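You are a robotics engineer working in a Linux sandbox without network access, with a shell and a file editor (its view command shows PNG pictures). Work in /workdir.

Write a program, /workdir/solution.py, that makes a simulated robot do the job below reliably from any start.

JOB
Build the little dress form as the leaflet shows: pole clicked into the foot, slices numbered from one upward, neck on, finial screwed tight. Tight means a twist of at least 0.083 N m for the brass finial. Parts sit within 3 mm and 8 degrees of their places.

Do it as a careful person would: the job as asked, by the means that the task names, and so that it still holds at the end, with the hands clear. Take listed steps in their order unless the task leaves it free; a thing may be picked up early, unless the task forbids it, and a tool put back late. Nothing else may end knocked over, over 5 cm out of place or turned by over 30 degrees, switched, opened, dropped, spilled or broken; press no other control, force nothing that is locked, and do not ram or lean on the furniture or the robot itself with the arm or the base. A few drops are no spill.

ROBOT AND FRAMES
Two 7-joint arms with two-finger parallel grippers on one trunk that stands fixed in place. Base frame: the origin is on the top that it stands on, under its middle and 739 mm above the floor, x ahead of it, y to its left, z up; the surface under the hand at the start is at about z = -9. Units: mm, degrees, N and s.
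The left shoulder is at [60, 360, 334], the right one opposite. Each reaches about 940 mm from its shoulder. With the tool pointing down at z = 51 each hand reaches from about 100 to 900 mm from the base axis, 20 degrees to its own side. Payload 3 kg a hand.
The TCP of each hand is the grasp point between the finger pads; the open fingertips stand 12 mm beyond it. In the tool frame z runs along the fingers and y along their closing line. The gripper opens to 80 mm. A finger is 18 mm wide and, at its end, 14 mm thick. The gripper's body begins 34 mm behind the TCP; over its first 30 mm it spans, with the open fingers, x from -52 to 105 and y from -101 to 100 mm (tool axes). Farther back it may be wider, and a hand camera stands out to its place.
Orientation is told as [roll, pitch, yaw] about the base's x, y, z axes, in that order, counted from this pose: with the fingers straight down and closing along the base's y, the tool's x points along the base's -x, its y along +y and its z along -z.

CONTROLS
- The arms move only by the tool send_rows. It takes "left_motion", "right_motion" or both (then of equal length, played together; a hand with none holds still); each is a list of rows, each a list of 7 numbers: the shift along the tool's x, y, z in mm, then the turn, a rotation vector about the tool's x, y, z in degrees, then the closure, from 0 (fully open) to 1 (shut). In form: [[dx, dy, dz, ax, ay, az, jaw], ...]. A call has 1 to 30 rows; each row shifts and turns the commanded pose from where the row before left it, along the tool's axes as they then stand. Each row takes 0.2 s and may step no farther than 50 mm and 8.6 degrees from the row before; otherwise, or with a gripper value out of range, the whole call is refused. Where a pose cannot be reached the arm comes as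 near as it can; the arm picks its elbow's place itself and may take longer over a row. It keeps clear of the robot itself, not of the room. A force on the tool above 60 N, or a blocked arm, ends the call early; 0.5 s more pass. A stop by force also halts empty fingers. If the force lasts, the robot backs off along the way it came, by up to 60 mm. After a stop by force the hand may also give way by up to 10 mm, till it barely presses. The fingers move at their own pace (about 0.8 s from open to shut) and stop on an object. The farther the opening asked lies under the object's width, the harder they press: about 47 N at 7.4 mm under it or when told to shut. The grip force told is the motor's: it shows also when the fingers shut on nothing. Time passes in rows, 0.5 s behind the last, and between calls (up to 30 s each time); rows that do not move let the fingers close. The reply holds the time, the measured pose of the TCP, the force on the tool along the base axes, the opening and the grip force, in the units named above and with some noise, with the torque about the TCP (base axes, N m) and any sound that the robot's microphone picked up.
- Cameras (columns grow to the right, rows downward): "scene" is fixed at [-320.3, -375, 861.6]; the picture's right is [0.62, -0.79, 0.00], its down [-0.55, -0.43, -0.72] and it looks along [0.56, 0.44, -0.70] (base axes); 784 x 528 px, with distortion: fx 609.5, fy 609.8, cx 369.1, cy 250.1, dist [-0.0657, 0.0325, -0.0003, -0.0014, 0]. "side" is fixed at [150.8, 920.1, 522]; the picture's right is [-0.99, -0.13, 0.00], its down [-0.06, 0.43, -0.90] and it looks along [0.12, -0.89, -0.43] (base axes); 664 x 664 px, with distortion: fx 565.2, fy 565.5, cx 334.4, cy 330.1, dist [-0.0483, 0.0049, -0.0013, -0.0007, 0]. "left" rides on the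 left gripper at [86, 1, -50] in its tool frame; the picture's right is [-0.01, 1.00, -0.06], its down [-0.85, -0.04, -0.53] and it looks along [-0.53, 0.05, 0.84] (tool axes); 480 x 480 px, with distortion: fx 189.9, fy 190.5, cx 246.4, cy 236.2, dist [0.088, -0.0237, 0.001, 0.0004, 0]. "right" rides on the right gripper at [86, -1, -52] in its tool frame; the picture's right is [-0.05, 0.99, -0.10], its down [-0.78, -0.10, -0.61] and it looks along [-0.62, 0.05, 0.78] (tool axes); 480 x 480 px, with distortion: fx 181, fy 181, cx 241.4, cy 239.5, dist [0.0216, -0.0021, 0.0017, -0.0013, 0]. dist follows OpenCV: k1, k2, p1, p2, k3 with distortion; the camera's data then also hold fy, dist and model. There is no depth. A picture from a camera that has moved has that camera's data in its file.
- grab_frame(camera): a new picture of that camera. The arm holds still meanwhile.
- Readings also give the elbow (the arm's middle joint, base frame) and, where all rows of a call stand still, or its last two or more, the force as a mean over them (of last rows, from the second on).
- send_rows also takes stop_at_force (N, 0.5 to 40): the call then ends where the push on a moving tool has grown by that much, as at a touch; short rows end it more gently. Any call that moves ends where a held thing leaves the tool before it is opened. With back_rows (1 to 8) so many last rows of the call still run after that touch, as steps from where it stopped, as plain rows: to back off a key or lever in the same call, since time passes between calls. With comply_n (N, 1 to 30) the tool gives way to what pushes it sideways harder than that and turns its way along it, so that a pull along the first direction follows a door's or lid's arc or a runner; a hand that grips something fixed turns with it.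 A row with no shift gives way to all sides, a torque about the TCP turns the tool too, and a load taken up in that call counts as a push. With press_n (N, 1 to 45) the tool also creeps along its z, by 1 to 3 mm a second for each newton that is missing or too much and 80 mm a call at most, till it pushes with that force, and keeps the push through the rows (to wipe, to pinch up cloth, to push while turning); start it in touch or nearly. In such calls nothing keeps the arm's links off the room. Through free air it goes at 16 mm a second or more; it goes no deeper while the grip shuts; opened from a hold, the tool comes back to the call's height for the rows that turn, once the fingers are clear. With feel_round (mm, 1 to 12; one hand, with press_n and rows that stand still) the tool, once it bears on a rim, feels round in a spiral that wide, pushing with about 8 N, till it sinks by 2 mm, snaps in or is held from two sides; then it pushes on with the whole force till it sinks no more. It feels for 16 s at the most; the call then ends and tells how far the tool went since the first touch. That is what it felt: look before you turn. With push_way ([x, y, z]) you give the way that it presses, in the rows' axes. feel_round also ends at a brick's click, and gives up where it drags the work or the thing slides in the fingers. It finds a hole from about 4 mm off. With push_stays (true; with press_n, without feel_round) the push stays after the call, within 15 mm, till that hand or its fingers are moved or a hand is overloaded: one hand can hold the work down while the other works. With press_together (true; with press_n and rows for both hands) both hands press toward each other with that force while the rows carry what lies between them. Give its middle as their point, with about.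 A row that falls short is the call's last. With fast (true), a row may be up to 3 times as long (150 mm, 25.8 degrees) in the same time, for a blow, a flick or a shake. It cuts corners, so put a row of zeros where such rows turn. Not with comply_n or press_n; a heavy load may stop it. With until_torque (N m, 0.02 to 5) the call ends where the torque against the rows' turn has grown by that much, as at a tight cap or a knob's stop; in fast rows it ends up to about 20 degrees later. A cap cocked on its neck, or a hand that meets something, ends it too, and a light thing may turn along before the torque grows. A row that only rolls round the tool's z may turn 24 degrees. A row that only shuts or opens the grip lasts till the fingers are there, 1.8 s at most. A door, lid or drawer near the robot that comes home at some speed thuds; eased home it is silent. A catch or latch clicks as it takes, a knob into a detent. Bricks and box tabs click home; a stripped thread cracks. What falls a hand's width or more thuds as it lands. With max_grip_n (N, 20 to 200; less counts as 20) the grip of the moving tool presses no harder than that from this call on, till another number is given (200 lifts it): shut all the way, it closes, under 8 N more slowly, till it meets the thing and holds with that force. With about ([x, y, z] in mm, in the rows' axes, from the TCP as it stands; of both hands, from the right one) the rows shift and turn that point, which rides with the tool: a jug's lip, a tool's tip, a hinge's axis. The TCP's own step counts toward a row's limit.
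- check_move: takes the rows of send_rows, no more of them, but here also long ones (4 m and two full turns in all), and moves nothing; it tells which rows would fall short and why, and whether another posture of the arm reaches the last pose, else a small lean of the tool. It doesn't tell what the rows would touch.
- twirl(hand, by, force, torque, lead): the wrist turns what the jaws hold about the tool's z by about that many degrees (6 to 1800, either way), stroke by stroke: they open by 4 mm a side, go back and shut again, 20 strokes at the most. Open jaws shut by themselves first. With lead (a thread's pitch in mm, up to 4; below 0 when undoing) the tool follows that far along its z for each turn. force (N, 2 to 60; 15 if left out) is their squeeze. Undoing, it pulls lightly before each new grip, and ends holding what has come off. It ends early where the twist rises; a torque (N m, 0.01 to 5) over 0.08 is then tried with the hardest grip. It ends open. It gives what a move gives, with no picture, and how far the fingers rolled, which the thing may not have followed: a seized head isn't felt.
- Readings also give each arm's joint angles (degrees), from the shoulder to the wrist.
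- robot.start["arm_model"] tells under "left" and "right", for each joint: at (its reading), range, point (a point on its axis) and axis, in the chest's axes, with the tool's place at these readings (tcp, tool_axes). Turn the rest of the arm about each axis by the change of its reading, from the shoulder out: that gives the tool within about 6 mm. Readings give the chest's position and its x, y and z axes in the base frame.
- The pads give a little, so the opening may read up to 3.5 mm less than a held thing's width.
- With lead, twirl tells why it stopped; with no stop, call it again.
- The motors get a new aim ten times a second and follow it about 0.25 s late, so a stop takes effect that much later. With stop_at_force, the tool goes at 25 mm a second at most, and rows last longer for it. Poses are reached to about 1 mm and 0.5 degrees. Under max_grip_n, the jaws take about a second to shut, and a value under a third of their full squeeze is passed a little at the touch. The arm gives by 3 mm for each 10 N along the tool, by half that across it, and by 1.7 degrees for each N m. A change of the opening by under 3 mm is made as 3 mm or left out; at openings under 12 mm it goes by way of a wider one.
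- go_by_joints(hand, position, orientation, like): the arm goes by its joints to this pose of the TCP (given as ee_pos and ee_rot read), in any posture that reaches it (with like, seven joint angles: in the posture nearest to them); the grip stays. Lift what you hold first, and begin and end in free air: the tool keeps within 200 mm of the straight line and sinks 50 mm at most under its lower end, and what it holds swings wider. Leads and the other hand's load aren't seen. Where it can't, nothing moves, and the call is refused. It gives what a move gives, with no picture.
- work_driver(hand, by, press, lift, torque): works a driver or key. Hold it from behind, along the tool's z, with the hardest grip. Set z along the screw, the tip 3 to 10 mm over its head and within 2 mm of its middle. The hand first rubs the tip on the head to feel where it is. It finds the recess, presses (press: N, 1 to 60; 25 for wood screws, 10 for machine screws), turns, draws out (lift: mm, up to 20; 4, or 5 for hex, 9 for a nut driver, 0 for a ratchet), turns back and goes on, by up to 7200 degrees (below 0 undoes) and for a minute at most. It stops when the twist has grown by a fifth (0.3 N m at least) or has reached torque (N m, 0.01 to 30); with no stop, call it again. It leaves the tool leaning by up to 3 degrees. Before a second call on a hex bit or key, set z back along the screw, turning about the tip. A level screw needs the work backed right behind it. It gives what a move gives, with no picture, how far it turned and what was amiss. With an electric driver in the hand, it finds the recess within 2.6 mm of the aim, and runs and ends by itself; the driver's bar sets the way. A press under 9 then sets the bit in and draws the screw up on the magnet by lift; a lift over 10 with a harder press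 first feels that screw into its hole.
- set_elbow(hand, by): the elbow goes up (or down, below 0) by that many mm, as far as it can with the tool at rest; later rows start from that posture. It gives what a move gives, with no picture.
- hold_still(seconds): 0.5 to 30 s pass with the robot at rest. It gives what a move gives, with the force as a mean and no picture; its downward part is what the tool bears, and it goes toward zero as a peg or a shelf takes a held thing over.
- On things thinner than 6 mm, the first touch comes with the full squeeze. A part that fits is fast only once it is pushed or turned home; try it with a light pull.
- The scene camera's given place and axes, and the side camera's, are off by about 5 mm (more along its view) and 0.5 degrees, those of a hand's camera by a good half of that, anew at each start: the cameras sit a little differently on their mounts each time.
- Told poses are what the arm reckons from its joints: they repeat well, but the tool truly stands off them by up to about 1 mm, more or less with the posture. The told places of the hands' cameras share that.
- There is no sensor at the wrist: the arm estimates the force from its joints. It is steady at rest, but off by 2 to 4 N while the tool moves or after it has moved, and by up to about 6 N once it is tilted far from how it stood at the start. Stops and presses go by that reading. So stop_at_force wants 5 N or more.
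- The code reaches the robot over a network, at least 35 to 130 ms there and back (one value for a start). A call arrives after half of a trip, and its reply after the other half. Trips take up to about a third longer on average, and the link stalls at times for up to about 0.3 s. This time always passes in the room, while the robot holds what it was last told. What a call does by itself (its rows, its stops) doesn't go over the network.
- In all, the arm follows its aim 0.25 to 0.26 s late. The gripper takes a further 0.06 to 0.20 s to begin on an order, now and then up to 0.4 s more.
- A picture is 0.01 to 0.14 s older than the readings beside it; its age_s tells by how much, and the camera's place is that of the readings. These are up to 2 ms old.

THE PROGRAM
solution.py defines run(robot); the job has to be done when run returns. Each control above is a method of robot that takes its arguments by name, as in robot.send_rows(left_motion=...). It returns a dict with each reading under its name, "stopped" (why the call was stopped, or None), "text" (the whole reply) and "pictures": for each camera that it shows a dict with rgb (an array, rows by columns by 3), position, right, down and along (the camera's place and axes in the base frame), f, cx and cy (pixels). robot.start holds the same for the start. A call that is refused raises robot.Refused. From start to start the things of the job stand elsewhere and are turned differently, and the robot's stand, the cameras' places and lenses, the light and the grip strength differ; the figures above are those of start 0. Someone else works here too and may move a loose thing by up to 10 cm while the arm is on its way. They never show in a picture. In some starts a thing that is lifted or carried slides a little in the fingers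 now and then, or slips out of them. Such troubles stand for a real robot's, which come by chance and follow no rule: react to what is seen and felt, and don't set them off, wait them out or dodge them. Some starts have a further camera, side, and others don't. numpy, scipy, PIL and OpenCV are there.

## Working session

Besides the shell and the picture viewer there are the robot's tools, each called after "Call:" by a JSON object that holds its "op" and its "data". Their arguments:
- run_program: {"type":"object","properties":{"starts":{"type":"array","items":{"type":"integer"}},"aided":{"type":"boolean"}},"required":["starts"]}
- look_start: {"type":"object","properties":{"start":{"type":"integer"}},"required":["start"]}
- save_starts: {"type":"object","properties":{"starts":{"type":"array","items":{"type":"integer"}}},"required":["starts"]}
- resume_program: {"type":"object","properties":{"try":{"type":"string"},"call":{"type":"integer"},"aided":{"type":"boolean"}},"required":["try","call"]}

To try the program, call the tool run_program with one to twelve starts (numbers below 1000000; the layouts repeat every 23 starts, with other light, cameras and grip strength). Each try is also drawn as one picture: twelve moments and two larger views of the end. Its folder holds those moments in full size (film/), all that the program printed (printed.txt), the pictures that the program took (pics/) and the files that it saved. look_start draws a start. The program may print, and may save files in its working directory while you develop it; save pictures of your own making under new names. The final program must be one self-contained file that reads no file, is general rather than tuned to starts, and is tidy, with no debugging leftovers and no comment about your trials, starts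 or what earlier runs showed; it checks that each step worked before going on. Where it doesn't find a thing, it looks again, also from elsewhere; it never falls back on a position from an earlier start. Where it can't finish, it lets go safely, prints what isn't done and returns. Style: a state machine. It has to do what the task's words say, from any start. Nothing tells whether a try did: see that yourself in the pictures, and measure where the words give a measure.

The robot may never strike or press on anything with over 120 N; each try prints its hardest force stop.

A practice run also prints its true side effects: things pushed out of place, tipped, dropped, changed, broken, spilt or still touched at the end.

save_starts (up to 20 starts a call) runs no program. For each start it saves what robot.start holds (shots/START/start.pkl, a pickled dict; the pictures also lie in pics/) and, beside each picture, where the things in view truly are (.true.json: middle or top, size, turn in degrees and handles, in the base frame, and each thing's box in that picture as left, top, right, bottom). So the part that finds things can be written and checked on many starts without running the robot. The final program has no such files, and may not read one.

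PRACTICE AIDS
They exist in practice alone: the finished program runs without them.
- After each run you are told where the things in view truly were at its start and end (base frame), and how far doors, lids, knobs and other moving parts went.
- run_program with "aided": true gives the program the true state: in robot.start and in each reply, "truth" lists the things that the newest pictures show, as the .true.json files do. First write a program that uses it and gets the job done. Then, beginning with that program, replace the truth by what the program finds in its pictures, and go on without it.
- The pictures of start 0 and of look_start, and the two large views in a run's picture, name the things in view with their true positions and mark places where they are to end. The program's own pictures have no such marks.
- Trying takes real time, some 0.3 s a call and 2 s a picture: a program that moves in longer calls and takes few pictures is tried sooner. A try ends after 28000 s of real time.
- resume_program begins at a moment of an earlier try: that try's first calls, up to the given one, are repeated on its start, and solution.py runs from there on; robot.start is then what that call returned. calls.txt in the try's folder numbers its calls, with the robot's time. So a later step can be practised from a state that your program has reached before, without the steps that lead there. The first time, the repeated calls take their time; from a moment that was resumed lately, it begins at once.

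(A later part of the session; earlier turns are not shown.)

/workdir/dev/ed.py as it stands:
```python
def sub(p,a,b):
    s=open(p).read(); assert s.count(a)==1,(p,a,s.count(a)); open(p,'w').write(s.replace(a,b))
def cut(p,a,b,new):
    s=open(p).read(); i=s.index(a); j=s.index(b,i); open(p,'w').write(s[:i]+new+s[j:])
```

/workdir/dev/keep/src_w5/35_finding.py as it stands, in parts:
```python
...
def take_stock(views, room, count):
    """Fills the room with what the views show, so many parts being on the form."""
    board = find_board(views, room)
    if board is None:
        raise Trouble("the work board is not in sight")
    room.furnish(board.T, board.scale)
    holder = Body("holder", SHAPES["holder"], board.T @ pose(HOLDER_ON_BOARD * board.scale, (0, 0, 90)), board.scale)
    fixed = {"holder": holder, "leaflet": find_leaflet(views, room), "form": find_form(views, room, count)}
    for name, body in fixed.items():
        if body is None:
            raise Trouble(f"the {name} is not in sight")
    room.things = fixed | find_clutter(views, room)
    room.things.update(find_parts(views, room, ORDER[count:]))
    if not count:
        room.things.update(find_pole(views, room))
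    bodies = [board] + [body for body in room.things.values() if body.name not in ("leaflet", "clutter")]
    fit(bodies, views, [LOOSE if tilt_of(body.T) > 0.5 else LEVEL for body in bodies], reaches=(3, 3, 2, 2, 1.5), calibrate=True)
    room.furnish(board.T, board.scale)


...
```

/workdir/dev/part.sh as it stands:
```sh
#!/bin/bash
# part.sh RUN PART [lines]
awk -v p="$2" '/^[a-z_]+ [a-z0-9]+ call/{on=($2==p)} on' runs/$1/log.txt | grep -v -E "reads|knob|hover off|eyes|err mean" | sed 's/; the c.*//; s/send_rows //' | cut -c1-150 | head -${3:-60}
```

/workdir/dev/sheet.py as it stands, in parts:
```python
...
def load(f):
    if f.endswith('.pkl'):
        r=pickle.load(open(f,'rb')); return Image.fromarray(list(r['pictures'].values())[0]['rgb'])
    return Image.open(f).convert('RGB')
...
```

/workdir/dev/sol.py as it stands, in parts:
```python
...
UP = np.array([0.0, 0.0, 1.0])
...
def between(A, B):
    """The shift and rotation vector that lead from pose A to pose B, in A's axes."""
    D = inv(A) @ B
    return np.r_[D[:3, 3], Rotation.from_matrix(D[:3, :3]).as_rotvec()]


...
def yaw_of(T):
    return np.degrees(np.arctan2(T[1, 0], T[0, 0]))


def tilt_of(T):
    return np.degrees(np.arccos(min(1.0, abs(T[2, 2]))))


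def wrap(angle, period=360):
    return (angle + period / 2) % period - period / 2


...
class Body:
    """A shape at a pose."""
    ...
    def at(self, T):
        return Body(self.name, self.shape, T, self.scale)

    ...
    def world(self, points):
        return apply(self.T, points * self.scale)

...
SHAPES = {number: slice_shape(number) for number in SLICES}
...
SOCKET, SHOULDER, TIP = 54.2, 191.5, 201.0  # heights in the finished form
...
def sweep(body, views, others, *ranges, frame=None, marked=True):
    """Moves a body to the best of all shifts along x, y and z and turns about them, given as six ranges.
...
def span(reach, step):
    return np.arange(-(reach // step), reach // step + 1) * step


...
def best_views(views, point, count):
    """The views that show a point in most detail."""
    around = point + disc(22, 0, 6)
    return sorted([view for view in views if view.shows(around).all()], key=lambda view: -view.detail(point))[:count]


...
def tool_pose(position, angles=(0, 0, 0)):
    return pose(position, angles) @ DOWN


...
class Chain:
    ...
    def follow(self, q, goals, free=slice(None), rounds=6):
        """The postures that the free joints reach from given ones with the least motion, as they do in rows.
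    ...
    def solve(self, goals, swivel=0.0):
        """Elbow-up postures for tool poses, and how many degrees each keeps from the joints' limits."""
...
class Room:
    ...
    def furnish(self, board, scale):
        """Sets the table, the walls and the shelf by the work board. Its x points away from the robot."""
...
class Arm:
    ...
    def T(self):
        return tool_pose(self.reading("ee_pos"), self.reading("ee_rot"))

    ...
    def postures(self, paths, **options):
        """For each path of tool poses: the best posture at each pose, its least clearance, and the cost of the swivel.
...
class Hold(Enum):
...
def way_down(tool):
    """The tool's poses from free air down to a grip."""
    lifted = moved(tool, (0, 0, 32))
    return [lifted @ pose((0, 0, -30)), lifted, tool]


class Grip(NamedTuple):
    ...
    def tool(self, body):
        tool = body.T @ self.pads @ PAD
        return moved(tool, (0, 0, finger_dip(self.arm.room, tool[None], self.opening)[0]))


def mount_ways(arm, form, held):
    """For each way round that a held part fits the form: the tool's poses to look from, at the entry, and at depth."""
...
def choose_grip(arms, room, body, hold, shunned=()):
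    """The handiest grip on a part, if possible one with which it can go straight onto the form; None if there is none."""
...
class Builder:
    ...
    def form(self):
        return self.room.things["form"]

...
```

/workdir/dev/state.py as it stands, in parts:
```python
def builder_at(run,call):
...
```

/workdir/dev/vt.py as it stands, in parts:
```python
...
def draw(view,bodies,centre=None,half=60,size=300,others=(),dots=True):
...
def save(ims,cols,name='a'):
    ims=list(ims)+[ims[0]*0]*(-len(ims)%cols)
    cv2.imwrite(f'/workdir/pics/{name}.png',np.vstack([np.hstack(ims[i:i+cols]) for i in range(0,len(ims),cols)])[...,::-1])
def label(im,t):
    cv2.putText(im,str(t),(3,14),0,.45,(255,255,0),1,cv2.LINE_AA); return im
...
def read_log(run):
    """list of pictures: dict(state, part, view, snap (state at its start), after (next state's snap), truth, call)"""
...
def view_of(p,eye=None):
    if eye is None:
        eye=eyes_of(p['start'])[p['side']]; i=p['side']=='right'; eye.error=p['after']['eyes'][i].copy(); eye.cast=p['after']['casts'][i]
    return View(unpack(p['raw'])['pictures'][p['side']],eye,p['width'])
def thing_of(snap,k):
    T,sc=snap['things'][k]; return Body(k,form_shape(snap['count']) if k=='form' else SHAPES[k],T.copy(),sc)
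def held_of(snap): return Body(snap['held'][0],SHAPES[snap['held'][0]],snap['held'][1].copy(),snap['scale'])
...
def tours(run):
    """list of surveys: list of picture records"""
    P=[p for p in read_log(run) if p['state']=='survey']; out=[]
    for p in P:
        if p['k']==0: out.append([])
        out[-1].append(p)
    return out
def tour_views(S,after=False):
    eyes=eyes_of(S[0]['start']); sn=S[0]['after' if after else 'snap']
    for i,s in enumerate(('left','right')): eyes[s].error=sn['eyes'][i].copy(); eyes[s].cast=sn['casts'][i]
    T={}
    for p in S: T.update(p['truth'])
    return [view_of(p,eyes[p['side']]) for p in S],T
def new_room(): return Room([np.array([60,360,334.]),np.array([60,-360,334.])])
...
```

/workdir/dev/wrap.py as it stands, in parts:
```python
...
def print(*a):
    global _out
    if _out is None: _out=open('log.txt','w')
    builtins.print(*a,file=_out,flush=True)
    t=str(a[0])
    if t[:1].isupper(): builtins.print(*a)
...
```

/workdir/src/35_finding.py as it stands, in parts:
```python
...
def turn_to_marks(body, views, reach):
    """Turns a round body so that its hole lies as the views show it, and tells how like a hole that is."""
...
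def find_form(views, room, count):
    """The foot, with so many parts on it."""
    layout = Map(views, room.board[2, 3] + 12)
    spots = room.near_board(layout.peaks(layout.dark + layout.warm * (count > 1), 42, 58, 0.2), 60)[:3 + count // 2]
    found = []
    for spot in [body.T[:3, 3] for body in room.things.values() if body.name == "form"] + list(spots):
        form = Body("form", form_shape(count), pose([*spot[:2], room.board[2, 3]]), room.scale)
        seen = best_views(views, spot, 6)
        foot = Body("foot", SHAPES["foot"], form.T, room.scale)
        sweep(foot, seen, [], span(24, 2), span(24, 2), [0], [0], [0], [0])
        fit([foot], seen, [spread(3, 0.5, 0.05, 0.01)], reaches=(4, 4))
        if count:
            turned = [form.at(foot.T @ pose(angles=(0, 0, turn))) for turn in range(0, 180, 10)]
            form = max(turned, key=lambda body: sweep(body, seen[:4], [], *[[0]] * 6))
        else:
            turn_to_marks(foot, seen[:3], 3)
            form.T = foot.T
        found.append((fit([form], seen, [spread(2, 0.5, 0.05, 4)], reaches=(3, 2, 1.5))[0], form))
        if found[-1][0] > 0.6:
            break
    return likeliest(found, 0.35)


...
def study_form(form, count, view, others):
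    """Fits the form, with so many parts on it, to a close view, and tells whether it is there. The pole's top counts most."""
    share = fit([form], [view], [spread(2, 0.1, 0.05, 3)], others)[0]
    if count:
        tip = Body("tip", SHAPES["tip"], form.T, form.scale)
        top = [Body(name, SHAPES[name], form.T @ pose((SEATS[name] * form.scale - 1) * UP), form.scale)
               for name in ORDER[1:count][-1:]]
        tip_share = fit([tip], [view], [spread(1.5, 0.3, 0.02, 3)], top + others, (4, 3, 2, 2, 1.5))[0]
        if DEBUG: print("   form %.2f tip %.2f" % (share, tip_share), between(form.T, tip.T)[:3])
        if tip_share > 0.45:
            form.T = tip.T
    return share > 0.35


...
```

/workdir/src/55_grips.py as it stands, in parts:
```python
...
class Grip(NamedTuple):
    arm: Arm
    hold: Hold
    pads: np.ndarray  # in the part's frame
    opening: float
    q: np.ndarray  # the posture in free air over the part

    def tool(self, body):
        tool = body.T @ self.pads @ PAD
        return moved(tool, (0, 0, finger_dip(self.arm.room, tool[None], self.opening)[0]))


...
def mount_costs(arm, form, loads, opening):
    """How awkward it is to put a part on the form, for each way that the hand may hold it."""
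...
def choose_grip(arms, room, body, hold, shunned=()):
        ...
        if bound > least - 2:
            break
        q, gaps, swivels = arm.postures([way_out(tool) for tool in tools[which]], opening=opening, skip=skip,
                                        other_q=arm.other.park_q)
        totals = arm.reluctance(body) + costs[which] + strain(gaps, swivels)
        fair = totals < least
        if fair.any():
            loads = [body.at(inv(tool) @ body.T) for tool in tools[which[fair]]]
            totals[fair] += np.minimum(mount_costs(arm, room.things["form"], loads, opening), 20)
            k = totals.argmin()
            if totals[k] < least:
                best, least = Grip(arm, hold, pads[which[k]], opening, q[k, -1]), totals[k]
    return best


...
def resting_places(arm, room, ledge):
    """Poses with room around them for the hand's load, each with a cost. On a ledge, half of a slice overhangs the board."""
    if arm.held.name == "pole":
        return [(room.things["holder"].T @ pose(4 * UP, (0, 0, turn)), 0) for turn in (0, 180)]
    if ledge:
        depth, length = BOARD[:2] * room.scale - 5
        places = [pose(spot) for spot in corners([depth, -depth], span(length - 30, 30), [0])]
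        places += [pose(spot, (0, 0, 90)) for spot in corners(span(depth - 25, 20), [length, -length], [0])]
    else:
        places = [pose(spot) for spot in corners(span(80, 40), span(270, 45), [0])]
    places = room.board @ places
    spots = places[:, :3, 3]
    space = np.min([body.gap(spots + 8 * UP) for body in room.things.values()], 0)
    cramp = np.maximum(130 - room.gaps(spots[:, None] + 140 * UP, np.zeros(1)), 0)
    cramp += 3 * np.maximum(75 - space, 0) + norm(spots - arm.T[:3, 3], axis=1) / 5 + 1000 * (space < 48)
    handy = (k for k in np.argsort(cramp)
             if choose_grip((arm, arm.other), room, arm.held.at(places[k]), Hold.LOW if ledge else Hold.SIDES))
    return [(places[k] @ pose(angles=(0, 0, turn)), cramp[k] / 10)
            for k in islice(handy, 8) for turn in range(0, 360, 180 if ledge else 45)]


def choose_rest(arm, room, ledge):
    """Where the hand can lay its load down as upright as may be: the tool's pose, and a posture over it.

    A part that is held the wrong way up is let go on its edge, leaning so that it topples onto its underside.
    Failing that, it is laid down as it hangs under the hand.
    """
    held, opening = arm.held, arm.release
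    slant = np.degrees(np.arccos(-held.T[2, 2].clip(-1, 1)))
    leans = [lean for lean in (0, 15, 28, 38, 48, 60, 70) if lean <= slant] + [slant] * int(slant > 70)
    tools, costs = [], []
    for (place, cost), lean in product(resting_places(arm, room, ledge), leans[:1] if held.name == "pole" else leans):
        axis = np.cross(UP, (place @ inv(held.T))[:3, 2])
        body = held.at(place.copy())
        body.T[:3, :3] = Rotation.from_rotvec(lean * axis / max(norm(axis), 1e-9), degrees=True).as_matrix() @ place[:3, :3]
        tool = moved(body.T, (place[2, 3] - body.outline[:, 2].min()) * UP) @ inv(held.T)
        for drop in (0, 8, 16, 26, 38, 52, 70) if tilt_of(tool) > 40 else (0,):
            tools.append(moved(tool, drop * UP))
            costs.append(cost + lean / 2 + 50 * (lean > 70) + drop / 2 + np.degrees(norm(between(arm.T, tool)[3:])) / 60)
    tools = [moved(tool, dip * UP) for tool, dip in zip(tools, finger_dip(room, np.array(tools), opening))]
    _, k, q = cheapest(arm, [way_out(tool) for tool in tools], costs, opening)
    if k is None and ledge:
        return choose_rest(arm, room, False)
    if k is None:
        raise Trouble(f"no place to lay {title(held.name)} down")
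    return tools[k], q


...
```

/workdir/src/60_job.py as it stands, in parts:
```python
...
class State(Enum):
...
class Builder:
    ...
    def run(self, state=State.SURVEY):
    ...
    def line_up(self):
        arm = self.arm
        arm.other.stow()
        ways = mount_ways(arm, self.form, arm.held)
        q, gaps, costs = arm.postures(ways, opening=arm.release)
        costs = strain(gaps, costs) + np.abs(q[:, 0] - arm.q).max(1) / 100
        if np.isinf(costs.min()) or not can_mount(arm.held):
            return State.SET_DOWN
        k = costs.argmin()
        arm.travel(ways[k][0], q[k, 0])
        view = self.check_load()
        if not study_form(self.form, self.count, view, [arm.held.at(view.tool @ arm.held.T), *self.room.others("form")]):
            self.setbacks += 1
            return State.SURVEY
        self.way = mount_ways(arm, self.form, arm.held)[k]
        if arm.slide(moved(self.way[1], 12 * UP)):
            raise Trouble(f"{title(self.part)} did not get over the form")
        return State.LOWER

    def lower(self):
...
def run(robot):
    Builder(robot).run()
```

```bash
cd /workdir && grep -c leant runs/061*/log.txt | grep -v :0; dev/part.sh 061_start1072 finial 45; echo ....; dev/part.sh 061_start1072 pole 200 | grep -v '!' | head -90
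```

```text
fetch finial call 559 pic 74 t 764.6
   recognise finial 0.72
   load 1 0.58 [  1.36   0.48 -12.98]
   load 2 0.71 [  1.02   0.46 -13.  ]
   load 3 0.66 [  0.98   0.47 -12.96]
   held right [  1.02   0.46 -13.  ] [-8.7 -1.5 78.2] w 26.7 tool [271.8 407.3  80.8] [  0.2   8.8 -14.8]
line_up finial call 572 pic 76 t 787.9
   held right [  1.02   0.46 -13.  ] [-8.7 -1.5 78.2] w 26.7 tool [271.8 407.3  80.8] [  0.2   8.8 -14.8]
set_down finial call 572 pic 76 t 787.9
   recognise finial 0.7
fetch finial call 579 pic 77 t 811.6
   recognise finial 0.72
   load 1 0.69 [  1.37   0.53 -13.65]
   load 2 0.67 [  1.36   0.51 -13.66]
   load 3 0.65 [  1.36   0.52 -13.65]
   held right [  1.37   0.53 -13.65] [ -6.7   6.7 134.5] w 26.2 tool [332.3 393.7  81.1] [ -0.2   8.6 -93. ]
line_up finial call 589 pic 79 t 832.3
   held right [  1.37   0.53 -13.65] [ -6.7   6.7 134.5] w 26.2 tool [332.3 393.7  81.1] [ -0.2   8.6 -93. ]
set_down finial call 589 pic 79 t 832.3
   ! 592 ['stopped in row 7 (right hand): the force on the tool changed by as much as was asked; the ']
   recognise finial 0.72
fetch finial call 596 pic 80 t 856.9
   recognise finial 0.68
   load 1 0.76 [  1.72   0.62 -13.17]
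   held right [  1.72   0.62 -13.17] [   2.7    9.5 -164.7] w 25.6 tool [326.5 397.1  81.5] [   0.4    8.7 -153.4]
line_up finial call 606 pic 82 t 872.6
   held right [  1.72   0.62 -13.17] [   2.7    9.5 -164.7] w 25.6 tool [326.5 397.1  81.5] [   0.4    8.7 -153.4]
set_down finial call 606 pic 82 t 872.6
   recognise finial 0.71
fetch finial call 613 pic 83 t 895.5
   recognise finial 0.73
   load 1 0.73 [  2.     0.44 -13.49]
   load 2 0.71 [  1.98   0.42 -13.49]
   held right [  2.     0.44 -13.49] [ -2.2   9.1 164.9] w 25.8 tool [329.  395.6  81.2] [  -0.1    8.8 -123.1]
line_up finial call 623 pic 85 t 910.2
   held right [  2.     0.44 -13.49] [ -2.2   9.1 164.9] w 25.8 tool [329.  395.6  81.2] [  -0.1    8.8 -123.1]
set_down finial call 623 pic 85 t 910.2
   recognise finial 0.77
fetch finial call 630 pic 86 t 933.6
   recognise finial 0.65
   load 1 0.76 [  1.14   0.51 -13.43]
   load 2 0.75 [  1.14   0.54 -13.42]
   held left [  1.14   0.51 -13.43] [ 0.  -9.3 -0.2] w 26.7 tool [335.  405.4  81.1] [ 0.   8.8 42.1]
line_up finial call 642 pic 88 t 955.5
   held left [  1.14   0.51 -13.43] [ 0.  -9.3 -0.2] w 26.7 tool [335.  405.4  81.1] [ 0.   8.8 42.1]
....
survey pole call 0 pic 0 t 0.0
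   slice 1 [0.93 0.8  0.6 ]
   slice 5 [0.93 0.85 0.79]
   slice 3 [0.93 0.84 0.68]
   slice 4 [0.87 0.72 0.58]
   slice 2 [0.79 0.53 0.41]
   slice 6 [0.89 0.79 0.58]
   slice 7 [0.92 0.81 0.8 ]
   slice 2 [0.88 0.87 0.83]
   slice 6 [0.78 0.57 0.4 ]
   slice 8 [0.91 0.71 0.74]
   guess neck [456.39 375.41  13.64] [0.92, 0.68]
   guess finial [460.64 379.06  11.86] [0.47, 0.5]
   guess finial [266.27 408.82  19.1 ] [0.77, 0.75]
   pole [0.66]
   studs [0.42]
fetch pole call 27 pic 10 t 45.0
   recognise pole 0.56
   studs [0.17]
   load 1 0.78 [   0.07    0.18 -144.92]
   held right [   0.07    0.18 -144.92] [-0.1  0.2  0.2] w 11.5 tool [445.4  18.9 215.8] [-0.1  0.  87.8]
line_up pole call 37 pic 12 t 77.2
   load 1 0.68 [  -0.89    0.21 -144.79]
   load 2 0.65 [   0.44    0.18 -144.7 ]
   load 3 0.63 [   0.44    0.18 -144.7 ]
   load 4 0.63 [   0.05    0.19 -144.71]
   load 5 0.61 [   5.29    0.19 -144.27]
   load 6 0.59 [  -8.21    0.21 -145.68]
   held right [  -0.89    0.21 -144.79] [-0.   0.3  0.2] w 11.5 tool [357.2 131.3 217.2] [ -0.1  -0.1 133. ]
lower pole call 40 pic 13 t 82.1
   lowered -0.2 [0. 0.] off [0.89 0.89]
   lowered -0.4 [0. 0.] off [-0.7  -0.49]
   lowered -0.4 [0.8 0. ] off [-0.04  0.5 ]
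   lowered -0.3 [0.25 0.76] off [0.52 0.54]
   lowered -0.3 [-0.65  0.47] off [-0.17 -0.05]
   lowered -0.2 [-0.65 -0.47] off [-0.88 -0.16]
   lowered -0.1 [ 0.25 -0.76] off [ 0.82 -1.46]
LOWER: the pole did not go onto the form
recover pole call 73 pic 13 t 113.8
line_up pole call 75 pic 13 t 116.6
   load 1 0.68 [  -1.19    0.45 -144.32]
   load 2 0.69 [   0.12    0.43 -144.17]
   load 3 0.67 [   0.99    0.43 -143.87]
   held right [   0.12    0.43 -144.17] [ 0.1 -0.1  0.1] w 11.5 tool [356.8 131.2 216.6] [  0.1   0.2 132.9]
lower pole call 78 pic 14 t 119.0
   lowered -0.6 [0. 0.] off [0.25 0.47]
   lowered -0.6 [0. 0.] off [ 0.25 -0.93]
   lowered -0.4 [1.21 0.7 ] off [1.19 1.84]
   lowered -0.5 [-0.29  1.37] off [-0.33  2.11]
   lowered -0.4 [-1.39  0.15] off [-1.86 -0.91]
   lowered -0.2 [-0.57 -1.28] off [-0.61 -0.76]
   lowered -0.2 [ 1.04 -0.94] off [ 1.29 -0.76]
LOWER: the pole did not go onto the form
recover pole call 111 pic 14 t 150.6
line_up pole call 113 pic 14 t 153.4
   load 1 0.69 [  -1.31    0.47 -144.02]
   load 2 0.68 [  -0.4     0.45 -143.97]
   load 3 0.68 [   1.76    0.47 -142.56]
   held right [  -1.31    0.47 -144.02] [0.1 0.6 0.1] w 11.5 tool [357.3 130.7 216.6] [ -0.1  -0.3 133. ]
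lower pole call 116 pic 15 t 156.6
   lowered -0.2 [0. 0.] off [ 0.98 -0.26]
   lowered 0.0 [0. 0.] off [0.08 0.34]
   lowered -0.3 [0.4  0.69] off [-0.07  0.86]
   lowered -0.4 [-0.54  0.59] off [-0.11  0.47]
   lowered -0.2 [-0.73 -0.33] off [-0.51 -0.53]
   lowered -0.1 [ 0.08 -0.8 ] off [-0.58 -0.34]
   lowered 0.1 [ 0.78 -0.17] off [ 1.29 -0.03]
LOWER: the pole did not go onto the form
recover pole call 159 pic 15 t 196.4
set_down pole call 161 pic 15 t 200.0
   recognise pole 0.51
   studs [0.08]
fetch pole call 168 pic 16 t 209.0
   recognise pole 0.6
   studs [0.24]
   load 1 0.65 [   1.05   -0.42 -143.43]
   load 2 0.6 [ -11.73   -0.78 -144.07]
   load 3 0.76 [  -0.41   -0.46 -140.02]
   held left [  -0.41   -0.46 -140.02] [   0.3    0.3 -179.8] w 11.5 tool [446.7  19.9 211.6] [  0.   -0.1 -90.7]
line_up pole call 180 pic 18 t 227.0
   load 1 0.75 [   1.21   -0.19 -140.63]
   load 2 0.73 [   1.38   -0.19 -140.61]
   held left [   1.21   -0.19 -140.63] [   0.2    0.4 -179.9] w 11.5 tool [356.4 132.  212.8] [  0.3   0.3 -47.6]
lower pole call 183 pic 19 t 230.4
   lowered -0.4 [0. 0.] off [0.28 0.09]
   lowered -0.2 [0. 0.] off [ 0.68 -0.22]
   lowered 0.0 [-0.4   0.69] off [-0.92  0.88]
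   lowered -0.2 [-0.78 -0.17] off [-0.99  0.07]
   lowered 0.1 [-0.08 -0.8 ] off [-0.32 -1.01]
   lowered -0.1 [ 0.73 -0.33] off [ 1.18 -0.62]
```

```bash
cd /workdir && ./py <<'E'
B=builder_at('061_start1072',580); body=B.room.things['finial']; print(tilt_of(body.T),body.T[:3,3],B.room.board[2,3],B.form.T[:3,3],tilt_of(B.form.T))
for a in B.arms:
    held=body.at(inv(tool_pose((0,0,13))))
    ways=mount_ways(a,B.form,held)
    q,g,c=a.postures(ways,opening=40,other_q=a.other.park_q); print(a.side,g.round(),c)
    q,s=a.chain.solve(np.array(ways)[:,0]); print(s.round()); 
    for k in range(0,12,3): print(why(a,q[k:k+1],40))
    for k in (1,2): q,s=a.chain.follow(q,np.array(ways)[:,k]); print(s.round())
    for k in range(0,12,3): print(why(a,q[k:k+1],40))
g=choose_grip(B.arms,B.room,body,Hold.SIDES); print(g.arm.side,tilt_of(g.tool(body)))
print({k:b.T[:3,3].round() for k,b in B.room.things.items()})
E
```

```text
0.08707527209975982 [332.69 399.53   4.98] 5.072145397408716 [357.24 132.44   6.62] 0.00654907431896714
left [11. 11. 11. 11. 11. 11. 11. 11. 11. 11. 11. 11.] [2.5 5.  0.  0.  0.  0.  0.  0.  0.  0.  0.  0. ]
[ 6. -6. 11. 12. 14. 17. 20. 22. 23. 22. 20. 17.]
[(34, 'form', 6, [383.0, 159.0, 229.0]), (40, 'leaflet', 6, [340.0, 166.0, 243.0])]
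[(34, 'form', 6, [331.0, 158.0, 229.0]), (43, 'leaflet', 6, [332.0, 168.0, 229.0])]
[(34, 'form', 6, [331.0, 106.0, 229.0]), (40, 'leaflet', 6, [346.0, 60.0, 290.0])]
[(34, 'form', 6, [384.0, 107.0, 229.0]), (41, 'wall', 2, [2.0, 401.0, 575.0])]
[ 2. -4. 16. 16. 16. 16. 16. 16. 16. 16. 16. 16.]
[ 2. -4. 16. 16. 16. 16. 16. 16. 16. 16. 16. 16.]
[(11, 'form', 6, [379.0, 129.0, 212.0]), (40, 'leaflet', 6, [327.0, 144.0, 212.0])]
[(11, 'form', 6, [361.0, 154.0, 212.0]), (41, 'leaflet', 6, [335.0, 56.0, 278.0])]
[(11, 'form', 6, [379.0, 129.0, 212.0]), (40, 'leaflet', 6, [327.0, 144.0, 212.0])]
[(11, 'form', 6, [361.0, 154.0, 212.0]), (41, 'leaflet', 6, [335.0, 56.0, 278.0])]
right [11. 11. 11. 11. 11. 11. 11. 11. 11. 11. 11. 11.] [0.  0.  0.  0.  0.  0.  0.  7.5 0.  0.  0.  0. ]
[63. 60. 56. 52. 49. 38.  6. -6. 25. 54. 61. 63.]
[(34, 'form', 6, [340.0, 166.0, 229.0]), (40, 'leaflet', 6, [345.0, 182.0, 295.0])]
[(34, 'form', 6, [324.0, 116.0, 229.0]), (40, 'board', 5, [280.0, 60.0, 446.0])]
[(34, 'form', 6, [374.0, 99.0, 229.0]), (40, 'leaflet', 6, [331.0, 106.0, 229.0])]
[(34, 'form', 6, [391.0, 149.0, 229.0]), (46, 'leaflet', 6, [358.0, 132.0, 315.0])]
[54. 54. 54. 54. 54. 37.  7. -9. 21. 51. 54. 54.]
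[54. 54. 54. 54. 54. 37.  7. -9. 21. 51. 54. 54.]
[(11, 'form', 6, [379.0, 129.0, 212.0]), (40, 'leaflet', 6, [327.0, 144.0, 212.0])]
[(11, 'form', 6, [361.0, 154.0, 212.0]), (41, 'leaflet', 6, [335.0, 56.0, 278.0])]
[(11, 'form', 6, [379.0, 129.0, 212.0]), (40, 'leaflet', 6, [327.0, 144.0, 212.0])]
[(11, 'form', 6, [361.0, 154.0, 212.0]), (41, 'leaflet', 6, [335.0, 56.0, 278.0])]
right 8.961134869551168
{'holder': array([446.,  19.,   6.]), 'leaflet': array([528., 121.,   1.]), 'form': array([357., 132.,   7.]), 'finial': array([333., 400.,   5.])}
```

```bash
cd /workdir && ./py <<'E'
for call in (560,580):
  B=builder_at('061_start1072',call); body=B.room.things['finial']; print(body.T[:3,3])
  for a in B.arms:
    W=np.array([way_down(tool_pose(body.T[:3,3]+[0,0,13.5],(0,0,y))) for y in range(0,360,30)])
    q,g,c=a.postures(W,opening=40,other_q=a.other.park_q); print(a.side,g.round(),c)
    q,s=a.chain.solve(W[:,0]); print(s.round(),q[0].round()); 
    for k in (1,2): q,s=a.chain.follow(q,W[:,k]); print(s.round(),q[0].round())
    print(why(a,q[:1],40))
    q,s=a.chain.solve(W[:,2]); print(s.round(),q[0].round(),why(a,q[:1],40)); 
E
for r in 051_start1026; do dev/part.sh $r finial 14; done
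```

```text
[265.97 408.53   5.14]
left [-99. -99. -99. -99. -99. -99. -99. -99. -99. -99. -99. -99.] [0. 0. 0. 0. 0. 0. 0. 0. 0. 0. 0. 0.]
[-14. -14. -14. -14. -14. -14. -14. -14. -14. -14. -14. -14.] [-13. -15.   0. 188.   0.   6. -13.]
[-12. -12. -12. -12. -12. -14. -12. -12. -12. -12. -12. -12.] [-13.   1.  -0. 186.  -0.  -7. -13.]
[ -9.  -9.  -9.  -9.  -9. -14.  -9.  -9.  -9.  -9.  -9.  -9.] [-13.  16.  -0. 183.  -0. -18. -13.]
[(2, 'own'), (3, 'stand', 6, [177.0, 407.0, 75.0])]
[ -9.  -9.  -9.  -9.  -9. -14.  -9.  -9.  -9.  -9.  -9.  -9.] [-13.  16.   0. 183.  -0. -18. -13.] [(2, 'own'), (3, 'stand', 6, [177.0, 407.0, 75.0])]
right [  1.   2.   2.   2.   2.   2.   2.   2.   2.   2. -99.  -5.] [5.  5.  5.  5.  5.  5.  5.  5.  5.  5.  0.  2.5]
[ 31.  31.  31.  31.  31.  31.  31.  31.  31.  14. -16.  14.] [75. 68.  0. 46. -0. 65. 75.]
[ 27.  27.  27.  27.  27.  27.  27.  27.  27.  14. -16.  14.] [75. 72. -0. 44.  0. 64. 75.]
[ 21.  21.  21.  21.  21.  21.  21.  21.  21.  14. -16.  14.] [75. 78. -0. 38.  0. 64. 75.]
[(-13, 'other', 4, 0), (-5, 'stand', 4, [171.0, 343.0, 226.0])]
[ 21.  21.  21.  21.  21.  21.  21.  21.  21.  14. -16.  14.] [75. 78.  0. 38.  0. 64. 75.] [(-13, 'other', 4, 0), (-5, 'stand', 4, [171.0, 343.0, 226.0])]
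[332.69 399.53   4.98]
left [-99. -99. -99. -99. -99. -99. -99. -99. -99. -99. -99. -99.] [0. 0. 0. 0. 0. 0. 0. 0. 0. 0. 0. 0.]
[-3. -3. -3. -3. -3. -9. -3. -3. -3. -3. -3. -3.] [ -8.  -5.   0. 177.  -0.   8.  -8.]
[-2. -2. -2. -2. -2. -9. -2. -2. -2. -2. -2. -2.] [ -8.   5.  -0. 176.  -0.  -0.  -8.]
[ 1.  1.  1.  1.  1. -9.  1.  1.  1.  1.  1.  1.] [ -8.  15.  -0. 173.  -0.  -8.  -8.]
[(4, 'board', 6, [340.0, 432.0, 8.0]), (7, 'finial', 6, [333.0, 422.0, 15.0])]
[ 1.  1.  1.  1.  1. -9.  1.  1.  1.  1.  1.  1.] [ -8.  15.   0. 173.   0.  -8.  -8.] [(4, 'board', 6, [340.0, 432.0, 8.0]), (7, 'finial', 6, [333.0, 422.0, 15.0])]
right [-99. -99. -99. -99. -99. -99. -99. -99. -99. -99. -99. -99.] [0. 0. 0. 0. 0. 0. 0. 0. 0. 0. 0. 0.]
[-90. -90. -90. -90. -90. -90. -90. -90. -90. -90. -90. -90.] [70. 78.  0. 29. -0. 73. 70.]
[-90. -90. -90. -90. -90. -90. -90. -90. -90. -90. -90. -90.] [70. 76. -0. 36.  0. 68. 70.]
[-90. -90. -90. -90. -90. -90. -90. -90. -90. -90. -90. -90.] [70. 96. -0.  5.  0. 78. 70.]
[(-8, 'finial', 6, [333.0, 405.0, 12.0]), (7, 'board', 6, [319.0, 351.0, 11.0])]
[-90. -90. -90. -90. -90. -90. -90. -90. -90. -90. -90. -90.] [70. 73.  0. 48.  0. 59. 70.] [(-8, 'finial', 6, [334.0, 405.0, 11.0]), (7, 'board', 6, [320.0, 351.0, 11.0])]
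fetch finial call 244 pic 53 t 362.5
FETCH: no clear way for the right arm
recover finial call 246 pic 53 t 370.2
   recognise finial 0.0
survey finial call 249 pic 54 t 380.0
   guess finial [265.26 410.58  18.05] [0.79, 0.61]
fetch finial call 274 pic 64 t 418.8
   recognise finial 0.76
   load 1 0.69 [ -1.74  -0.02 -12.9 ]
   load 2 0.63 [ -2.11  -0.13 -12.88]
   load 3 0.53 [ -0.36   2.14 -12.08]
   held right [ -1.74  -0.02 -12.9 ] [  -1.7   -2.3 -120.3] w 26.3 tool [263.6 409.1  80.3] [  0.1  -0.1 165.1]
line_up finial call 287 pic 66 t 451.1
   load 1 0.92 [ -1.49   0.43 -12.52]
```

```bash
cd /workdir && grep "hover off" runs/061_start1072/log.txt | head -8 | sed 's/.*form//'; ./py <<'E'
ims=[]
L=read_log('061_start1072')
S=tours('061_start1072')[0]; V,_=tour_views(S,True); f=thing_of(S[0]['after'],'form')
for v in best_views(V,f.T[:3,3]+12*UP,4): ims.append(draw(v,[f],f.world(54*UP),40,300,dots=False))
for p in L:
    if p['part']=='pole' and p['state']=='line_up':
        v=view_of(p); b=thing_of(p['after'],'form')
        ims+= [label(draw(v,[b],b.world(54*UP),40,300),f"{p['call']}"),draw(v,[b],b.world(54*UP),40,300,dots=False)]
save([np.clip(i*2.,0,255).astype('u1') for i in ims[:8]+ims[-4:]],4)
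E
```

```text
 [357.15 130.83   5.12] -46.8 
 [357.07 130.95   5.13] -46.9 
 [357.44 130.94   5.15] -47.1 
 [356.84 131.81   5.17] -47.7 
 [356.77 131.52   5.19] -47.7 
 [356.33 130.92   5.46] 79.8 
 [357.39 131.57   5.79] 79.4 
 [357.42 131.58   6.01] 79.7 
```

View /workdir/pics/a.png

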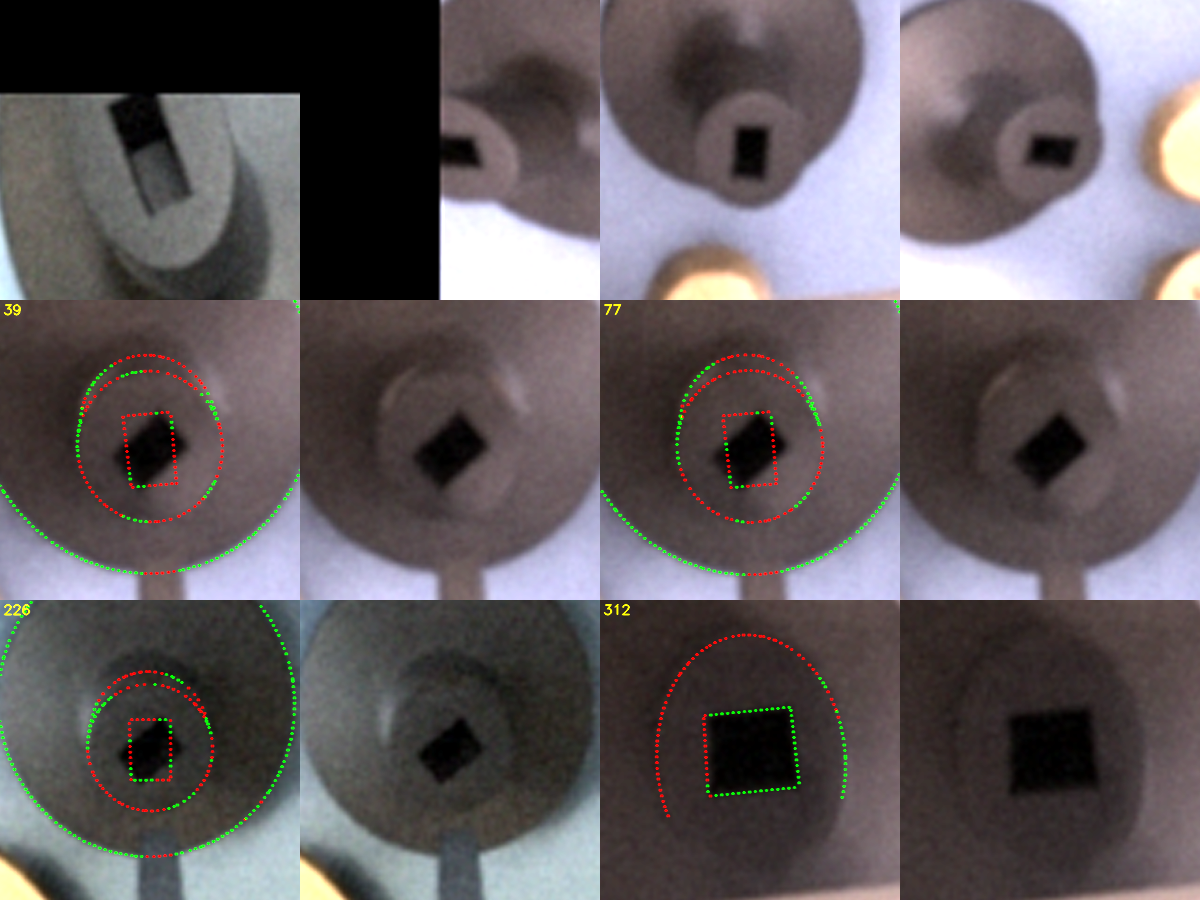

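```bash
cd /workdir && cat > dev/footyaw.py <<'E'
import glob, os, sys
from multiprocessing import Pool
def one(run):
    out=[]; L=read_log(run)
    S=[p for p in L if p['state']=='survey'][:10]
    if not S or S[0]['snap']['count'] or 'form' not in S[0]['after']['things']: return out
    S=[p for p in S if p['snap'] is S[0]['snap']]
    later=[thing_of(p['after'],'form') for p in L if p['state']=='line_up' and p['part']==1]
    ref=yaw_of(later[0].T) if later else np.nan
    V,_=tour_views(S,True); room=new_room(); room.furnish(S[0]['after']['board'],S[0]['after']['scale'])
    f=find_form(V,room,0); out.append((run[-4:],0,round(wrap(yaw_of(f.T)-ref,180),1),f.T[:2,3].round(1),0))
    for p in L:
        if p['part']=='pole' and p['state']=='line_up' and p['after']['held']:
            v=view_of(p); h=held_of(p['after']); f=thing_of(p['snap'],'form')
            sc=turn_to_marks(Body('foot',SHAPES['foot'],f.T,f.scale),[v],3)
            study_form(f,0,v,[h.at(v.tool@h.T)])
            out.append((run[-4:],p['call'],round(wrap(yaw_of(f.T)-ref,180),1),f.T[:2,3].round(1),round(sc,2)))
    return out
runs=[os.path.basename(os.path.dirname(f)) for f in sorted(glob.glob('/workdir/runs/0[456]*/log.pkl'))]
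with Pool(2) as p: R=sum(p.map(one,runs),[])
pickle.dump(R,open(f'/workdir/dev/{sys.argv[1]}.pkl','wb'))
E
./py old < dev/footyaw.py
python3 - <<'E'
exec(open('/workdir/dev/ed.py').read())
f='src/35_finding.py'
sub(f,"turn_to_marks(foot, seen[:3], 3)","turn_to_marks(foot, best_views(views, foot.world(SOCKET * UP), 4), 3)")
sub(f,'''The pole's top counts most."""
''','''The pole's top counts most."""
    foot = Body("foot", SHAPES["foot"], form.T, form.scale)
    if not count and turn_to_marks(foot, [view], 3) > 0.7:
        form.T = foot.T
''')
j='src/60_job.py'
sub(j,'''        self.way = mount_ways(arm, self.form, arm.held)[k]
''','''        self.way = mount_ways(arm, self.form, arm.held)[k]
        if np.degrees(norm(between(ways[k][1], self.way[1])[3:])) > 12:
            self.setbacks += 1
            return State.LINE_UP
''')
g='src/55_grips.py'
sub(g,'''    q: np.ndarray  # the posture in free air over the part
''','''    q: np.ndarray  # the posture in free air over the part
    direct: bool   # whether the part can go straight onto the form with it
''')
sub(g,'''            totals[fair] += np.minimum(mount_costs(arm, room.things["form"], loads, opening), 20)
            k = totals.argmin()
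            if totals[k] < least:
                best, least = Grip(arm, hold, pads[which[k]], opening, q[k, 0]), totals[k]
''','''            onward = np.full(len(which), np.inf)
            onward[fair] = mount_costs(arm, room.things["form"], loads, opening)
            totals += np.minimum(onward, 20)
            k = totals.argmin()
            if totals[k] < least:
                best, least = Grip(arm, hold, pads[which[k]], opening, q[k, 0], np.isfinite(onward[k])), totals[k]
''')
sub(g,'''             if choose_grip((arm, arm.other), room, arm.held.at(places[k]), Hold.LOW if ledge else Hold.SIDES))
''','''             if (grip := choose_grip((arm, arm.other), room, arm.held.at(places[k]), Hold.LOW if ledge else Hold.SIDES))
             and grip.direct)
''')
sub(g,'''    """Poses with room around them for the hand's load, each with a cost. On a ledge, half of a slice overhangs the board."""
''','''    """Poses from which the hand's load could go straight onto the form, each with a cost. On a ledge, half a slice overhangs."""
''')
E
./py new < dev/footyaw.py
python3 - <<'E'
import pickle, numpy as np
a,b=[pickle.load(open(f'/workdir/dev/{n}.pkl','rb')) for n in('old','new')]
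print(len(a))
for n,R in (('old',a),('new',b)):
    for s in (0,1): print(n,s,np.nanpercentile([abs(r[2]) for r in R if bool(r[1])==s],[50,90,97,100]))
print(sorted(r[4] for r in b if r[1])[:12])
for x,y in zip(a,b):
    if abs(x[2]-y[2])>.7 or abs(y[2])>3: print(*x,'->',*y[2:])
E
```

```text
135
old 0 [0.6  1.7  2.28 4.3 ]
old 1 [ 0.3    2.06  53.604 53.9  ]
new 0 [0.6  1.6  2.04 4.3 ]
new 1 [0.3   3.26  4.802 9.8  ]
[np.float64(0.0), np.float64(0.0), np.float64(0.0), np.float64(0.0), np.float64(0.69), np.float64(0.72), np.float64(0.77), np.float64(0.81), np.float64(0.84), np.float64(0.85), np.float64(0.88), np.float64(0.88)]
1014 37 -3.5 [395.4 -52.7] 0.89 -> -3.5 [395.4 -52.7] 0.89
1015 0 2.1 [367.8 105.6] 0 -> -0.2 [367.8 105.6] 0
1016 38 -0.5 [333.5   4.4] 0.92 -> 3.9 [333.5   4.4] 0.92
1025 40 0.4 [289.5   5.8] 0.81 -> -2.9 [289.5   5.8] 0.81
1032 39 0.3 [386.1  40.8] 0.84 -> 4.6 [386.1  40.9] 0.84
1035 39 0.6 [291.3 -13. ] 0.92 -> -4.5 [291.3 -13. ] 0.92
1039 39 -0.8 [334.1   3.8] 0.93 -> -4.9 [334.1   3.8] 0.93
1043 38 -0.3 [ 319.1 -173. ] 0.94 -> -4.8 [ 319.1 -172.9] 0.94
1047 39 -0.6 [303.6 -76.9] 0.96 -> 3.1 [303.6 -76.9] 0.96
1068 0 4.3 [329.3 -15.3] 0 -> 4.3 [329.3 -15.3] 0
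1068 38 3.9 [328.9 -15.7] 0.92 -> -0.8 [328.9 -15.8] 0.92
1072 39 53.9 [357.2 130.8] 0.93 -> 0.3 [357.1 130.9] 0.93
1072 77 53.8 [357.1 130.9] 0.94 -> 0.3 [357.1 131. ] 0.94
1072 115 53.6 [357.4 130.9] 0.94 -> -0.2 [357.4 131. ] 0.94
1072 182 52.9 [356.8 131.8] 0.97 -> 0.1 [356.9 131.8] 0.97
1072 226 52.9 [356.8 131.5] 0.97 -> -0.5 [356.9 131.5] 0.97
1078 39 -0.2 [387.2  40.5] 0.72 -> 9.8 [387.2  40.5] 0.72
```

```bash
cd /workdir && grep -n -A22 "^def study_form" src/35_finding.py && grep -n "direct" src/*.py && grep -n -B2 -A5 "ways\[k\]\[1\]" src/60_job.py
```

```text
394:def study_form(form, count, view, others):
395-    """Fits the form, with so many parts on it, to a close view, and tells whether it is there. The pole's top counts most."""
396-    foot = Body("foot", SHAPES["foot"], form.T, form.scale)
397-    if not count and turn_to_marks(foot, [view], 3) > 0.7:
398-        form.T = foot.T
399-    share = fit([form], [view], [spread(2, 0.1, 0.05, 3)], others)[0]
400-    if count:
401-        tip = Body("tip", SHAPES["tip"], form.T, form.scale)
402-        top = [Body(name, SHAPES[name], form.T @ pose((SEATS[name] * form.scale - 1) * UP), form.scale)
403-               for name in ORDER[1:count][-1:]]
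404-        tip_share = fit([tip], [view], [spread(1.5, 0.3, 0.02, 3)], top + others, (4, 3, 2, 2, 1.5))[0]
405-        if DEBUG: print("   form %.2f tip %.2f" % (share, tip_share), between(form.T, tip.T)[:3])
406-        if tip_share > 0.45:
407-            form.T = tip.T
408-    return share > 0.35
409-
410-
411-def load_guesses(body, view):
412-    """Where a part in the fingers may be: as it was, or slid and swung by a little or by more. The neck may have rolled."""
413-    guess = body.at(body.T)
414-    if body.name == "neck":
415-        sweep(guess, [view], [], span(3, 1), span(2, 1), [0], [0], [0], span(39, 3))
416-    yield guess
src/55_grips.py:73:    direct: bool   # whether the part can go straight onto the form with it
src/55_grips.py:193:             and grip.direct)
183-            return State.SURVEY
184-        self.way = mount_ways(arm, self.form, arm.held)[k]
185:        if np.degrees(norm(between(ways[k][1], self.way[1])[3:])) > 12:
186-            self.setbacks += 1
187-            return State.LINE_UP
188-        if arm.slide(moved(self.way[1], 12 * UP)):
189-            raise Trouble(f"{title(self.part)} did not get over the form")
190-        return State.LOWER
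```

```bash
cd /workdir && python3 - <<'E'
exec(open('/workdir/dev/ed.py').read())
f='src/35_finding.py'
sub(f,'''    foot = Body("foot", SHAPES["foot"], form.T, form.scale)
    if not count and turn_to_marks(foot, [view], 3) > 0.7:
        form.T = foot.T
''','''    if not count:
        foot = Body("foot", SHAPES["foot"], form.T, form.scale)
        if turn_to_marks(foot, [view], 3) > 0.7 and turn_between(form.T, foot.T) > 15:
            form.T = foot.T
        sweep(form, [view], others, span(1.5, 0.5), span(1.5, 0.5), [0], [0], [0], span(8, 1))
''')
sub('src/60_job.py',"np.degrees(norm(between(ways[k][1], self.way[1])[3:])) > 12","turn_between(ways[k][1], self.way[1]) > 12")
sub('src/55_grips.py',"np.degrees(norm(between(arm.T, tool)[3:])) / 60","turn_between(arm.T, tool) / 60")
E
grep -n -A8 "^def between" src/10_geometry.py
```

```text
22:def between(A, B):
23-    """The shift and rotation vector that lead from pose A to pose B, in A's axes."""
24-    D = inv(A) @ B
25-    return np.r_[D[:3, 3], Rotation.from_matrix(D[:3, :3]).as_rotvec()]
26-
27-
28-def moved(T, shift):
29-    """The pose T shifted along the base axes."""
30-    return pose(shift) @ T
```

```bash
cd /workdir && python3 - <<'E'
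exec(open('/workdir/dev/ed.py').read())
sub('src/10_geometry.py','''def moved(T, shift):''','''def turn_between(A, B):
    return np.degrees(norm(between(A, B)[3:]))


def moved(T, shift):''')
E
./py new < dev/footyaw.py
cat > dev/footcmp.py <<'E'
import pickle, numpy as np
a,b=[pickle.load(open(f'/workdir/dev/{n}.pkl','rb')) for n in('old','new')]
print(len(a))
for n,R in (('old',a),('new',b)):
    for s in (0,1): print(n,s,np.nanpercentile([abs(r[2]) for r in R if bool(r[1])==s],[50,90,97,100]))
for x,y in zip(a,b):
    if abs(x[2]-y[2])>1.2 or abs(y[2])>2.5 or np.abs(x[3]-y[3]).max()>.3: print(*x,'->',*y[2:])
E
python3 dev/footcmp.py
```

```text
135
old 0 [0.6  1.7  2.28 4.3 ]
old 1 [ 0.3    2.06  53.604 53.9  ]
new 0 [0.6  1.6  2.04 4.3 ]
new 1 [0.8   2.34  3.102 5.3  ]
art1 38 -0.6 [322.9 -90.9] 0.96 -> -1.9 [322.9 -90.9] 0.96
rt22 38 -1.1 [375.   -3.2] 0.88 -> 0.3 [375.   -3.2] 0.88
rt55 38 0.5 [ 382.7 -170.2] 0.93 -> 2.6 [ 382.7 -170.2] 0.93
1014 0 -3.0 [395.5 -52.4] 0 -> -3.0 [395.5 -52.4] 0
1014 37 -3.5 [395.4 -52.7] 0.89 -> -5.3 [395.4 -52.7] 0.89
1015 0 2.1 [367.8 105.6] 0 -> -0.2 [367.8 105.6] 0
1024 39 0.4 [303.6 -76.6] 0.97 -> 1.6 [303.6 -76.6] 0.97
1025 40 0.4 [289.5   5.8] 0.81 -> 2.4 [289.5   5.8] 0.81
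1026 39 0.2 [355.6 131. ] 0.94 -> 1.5 [355.6 131. ] 0.94
1029 39 -0.1 [326.8 -11.5] 0.93 -> -1.5 [326.7 -11.5] 0.93
1030 39 -0.1 [331.5  13.8] 0.96 -> 1.5 [331.4  13.8] 0.96
1032 77 0.3 [386.   40.5] 0.89 -> 2.0 [386.1  40.5] 0.89
1033 40 0.1 [370.6 -67.2] 0.95 -> 2.2 [370.6 -67.2] 0.95
1036 39 0.1 [322.5 -89.7] 0.96 -> 2.3 [322.5 -89.7] 0.96
1037 39 -0.1 [394.8 -51.2] 0.88 -> -3.2 [394.8 -51.2] 0.88
1041 39 0.0 [284.5 -44.6] 0.93 -> -1.4 [284.5 -44.6] 0.93
1042 40 -0.7 [307.1  40.9] 0.93 -> 0.6 [307.1  40.9] 0.93
1043 38 -0.3 [ 319.1 -173. ] 0.94 -> -2.7 [ 319.1 -173. ] 0.94
1044 39 -0.2 [ 382.7 -170.2] 0.92 -> -1.8 [ 382.7 -170.2] 0.92
1047 39 -0.6 [303.6 -76.9] 0.96 -> 0.8 [303.6 -76.9] 0.96
1060 39 0.2 [395.1 -51.5] 0.89 -> -1.6 [395.1 -51.5] 0.89
1068 0 4.3 [329.3 -15.3] 0 -> 4.3 [329.3 -15.3] 0
1068 38 3.9 [328.9 -15.7] 0.92 -> 3.1 [328.9 -15.7] 0.92
1070 39 -0.7 [303.4 -76.7] 0.97 -> -2.0 [303.3 -76.7] 0.97
1072 39 53.9 [357.2 130.8] 0.93 -> -0.4 [357.1 130.9] 0.93
1072 77 53.8 [357.1 130.9] 0.94 -> -0.5 [357.1 131. ] 0.94
1072 115 53.6 [357.4 130.9] 0.94 -> -0.8 [357.4 131. ] 0.94
1072 182 52.9 [356.8 131.8] 0.97 -> 0.7 [356.9 131.8] 0.97
1072 226 52.9 [356.8 131.5] 0.97 -> -0.5 [356.9 131.5] 0.97
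1073 38 0.2 [353.6 -54.7] 0.91 -> -2.0 [353.6 -54.7] 0.91
1076 39 0.4 [331.9  13.2] 0.96 -> 2.7 [331.9  13.2] 0.96
1081 39 -0.1 [290.5 -13.6] 0.94 -> 1.3 [290.5 -13.6] 0.94
```

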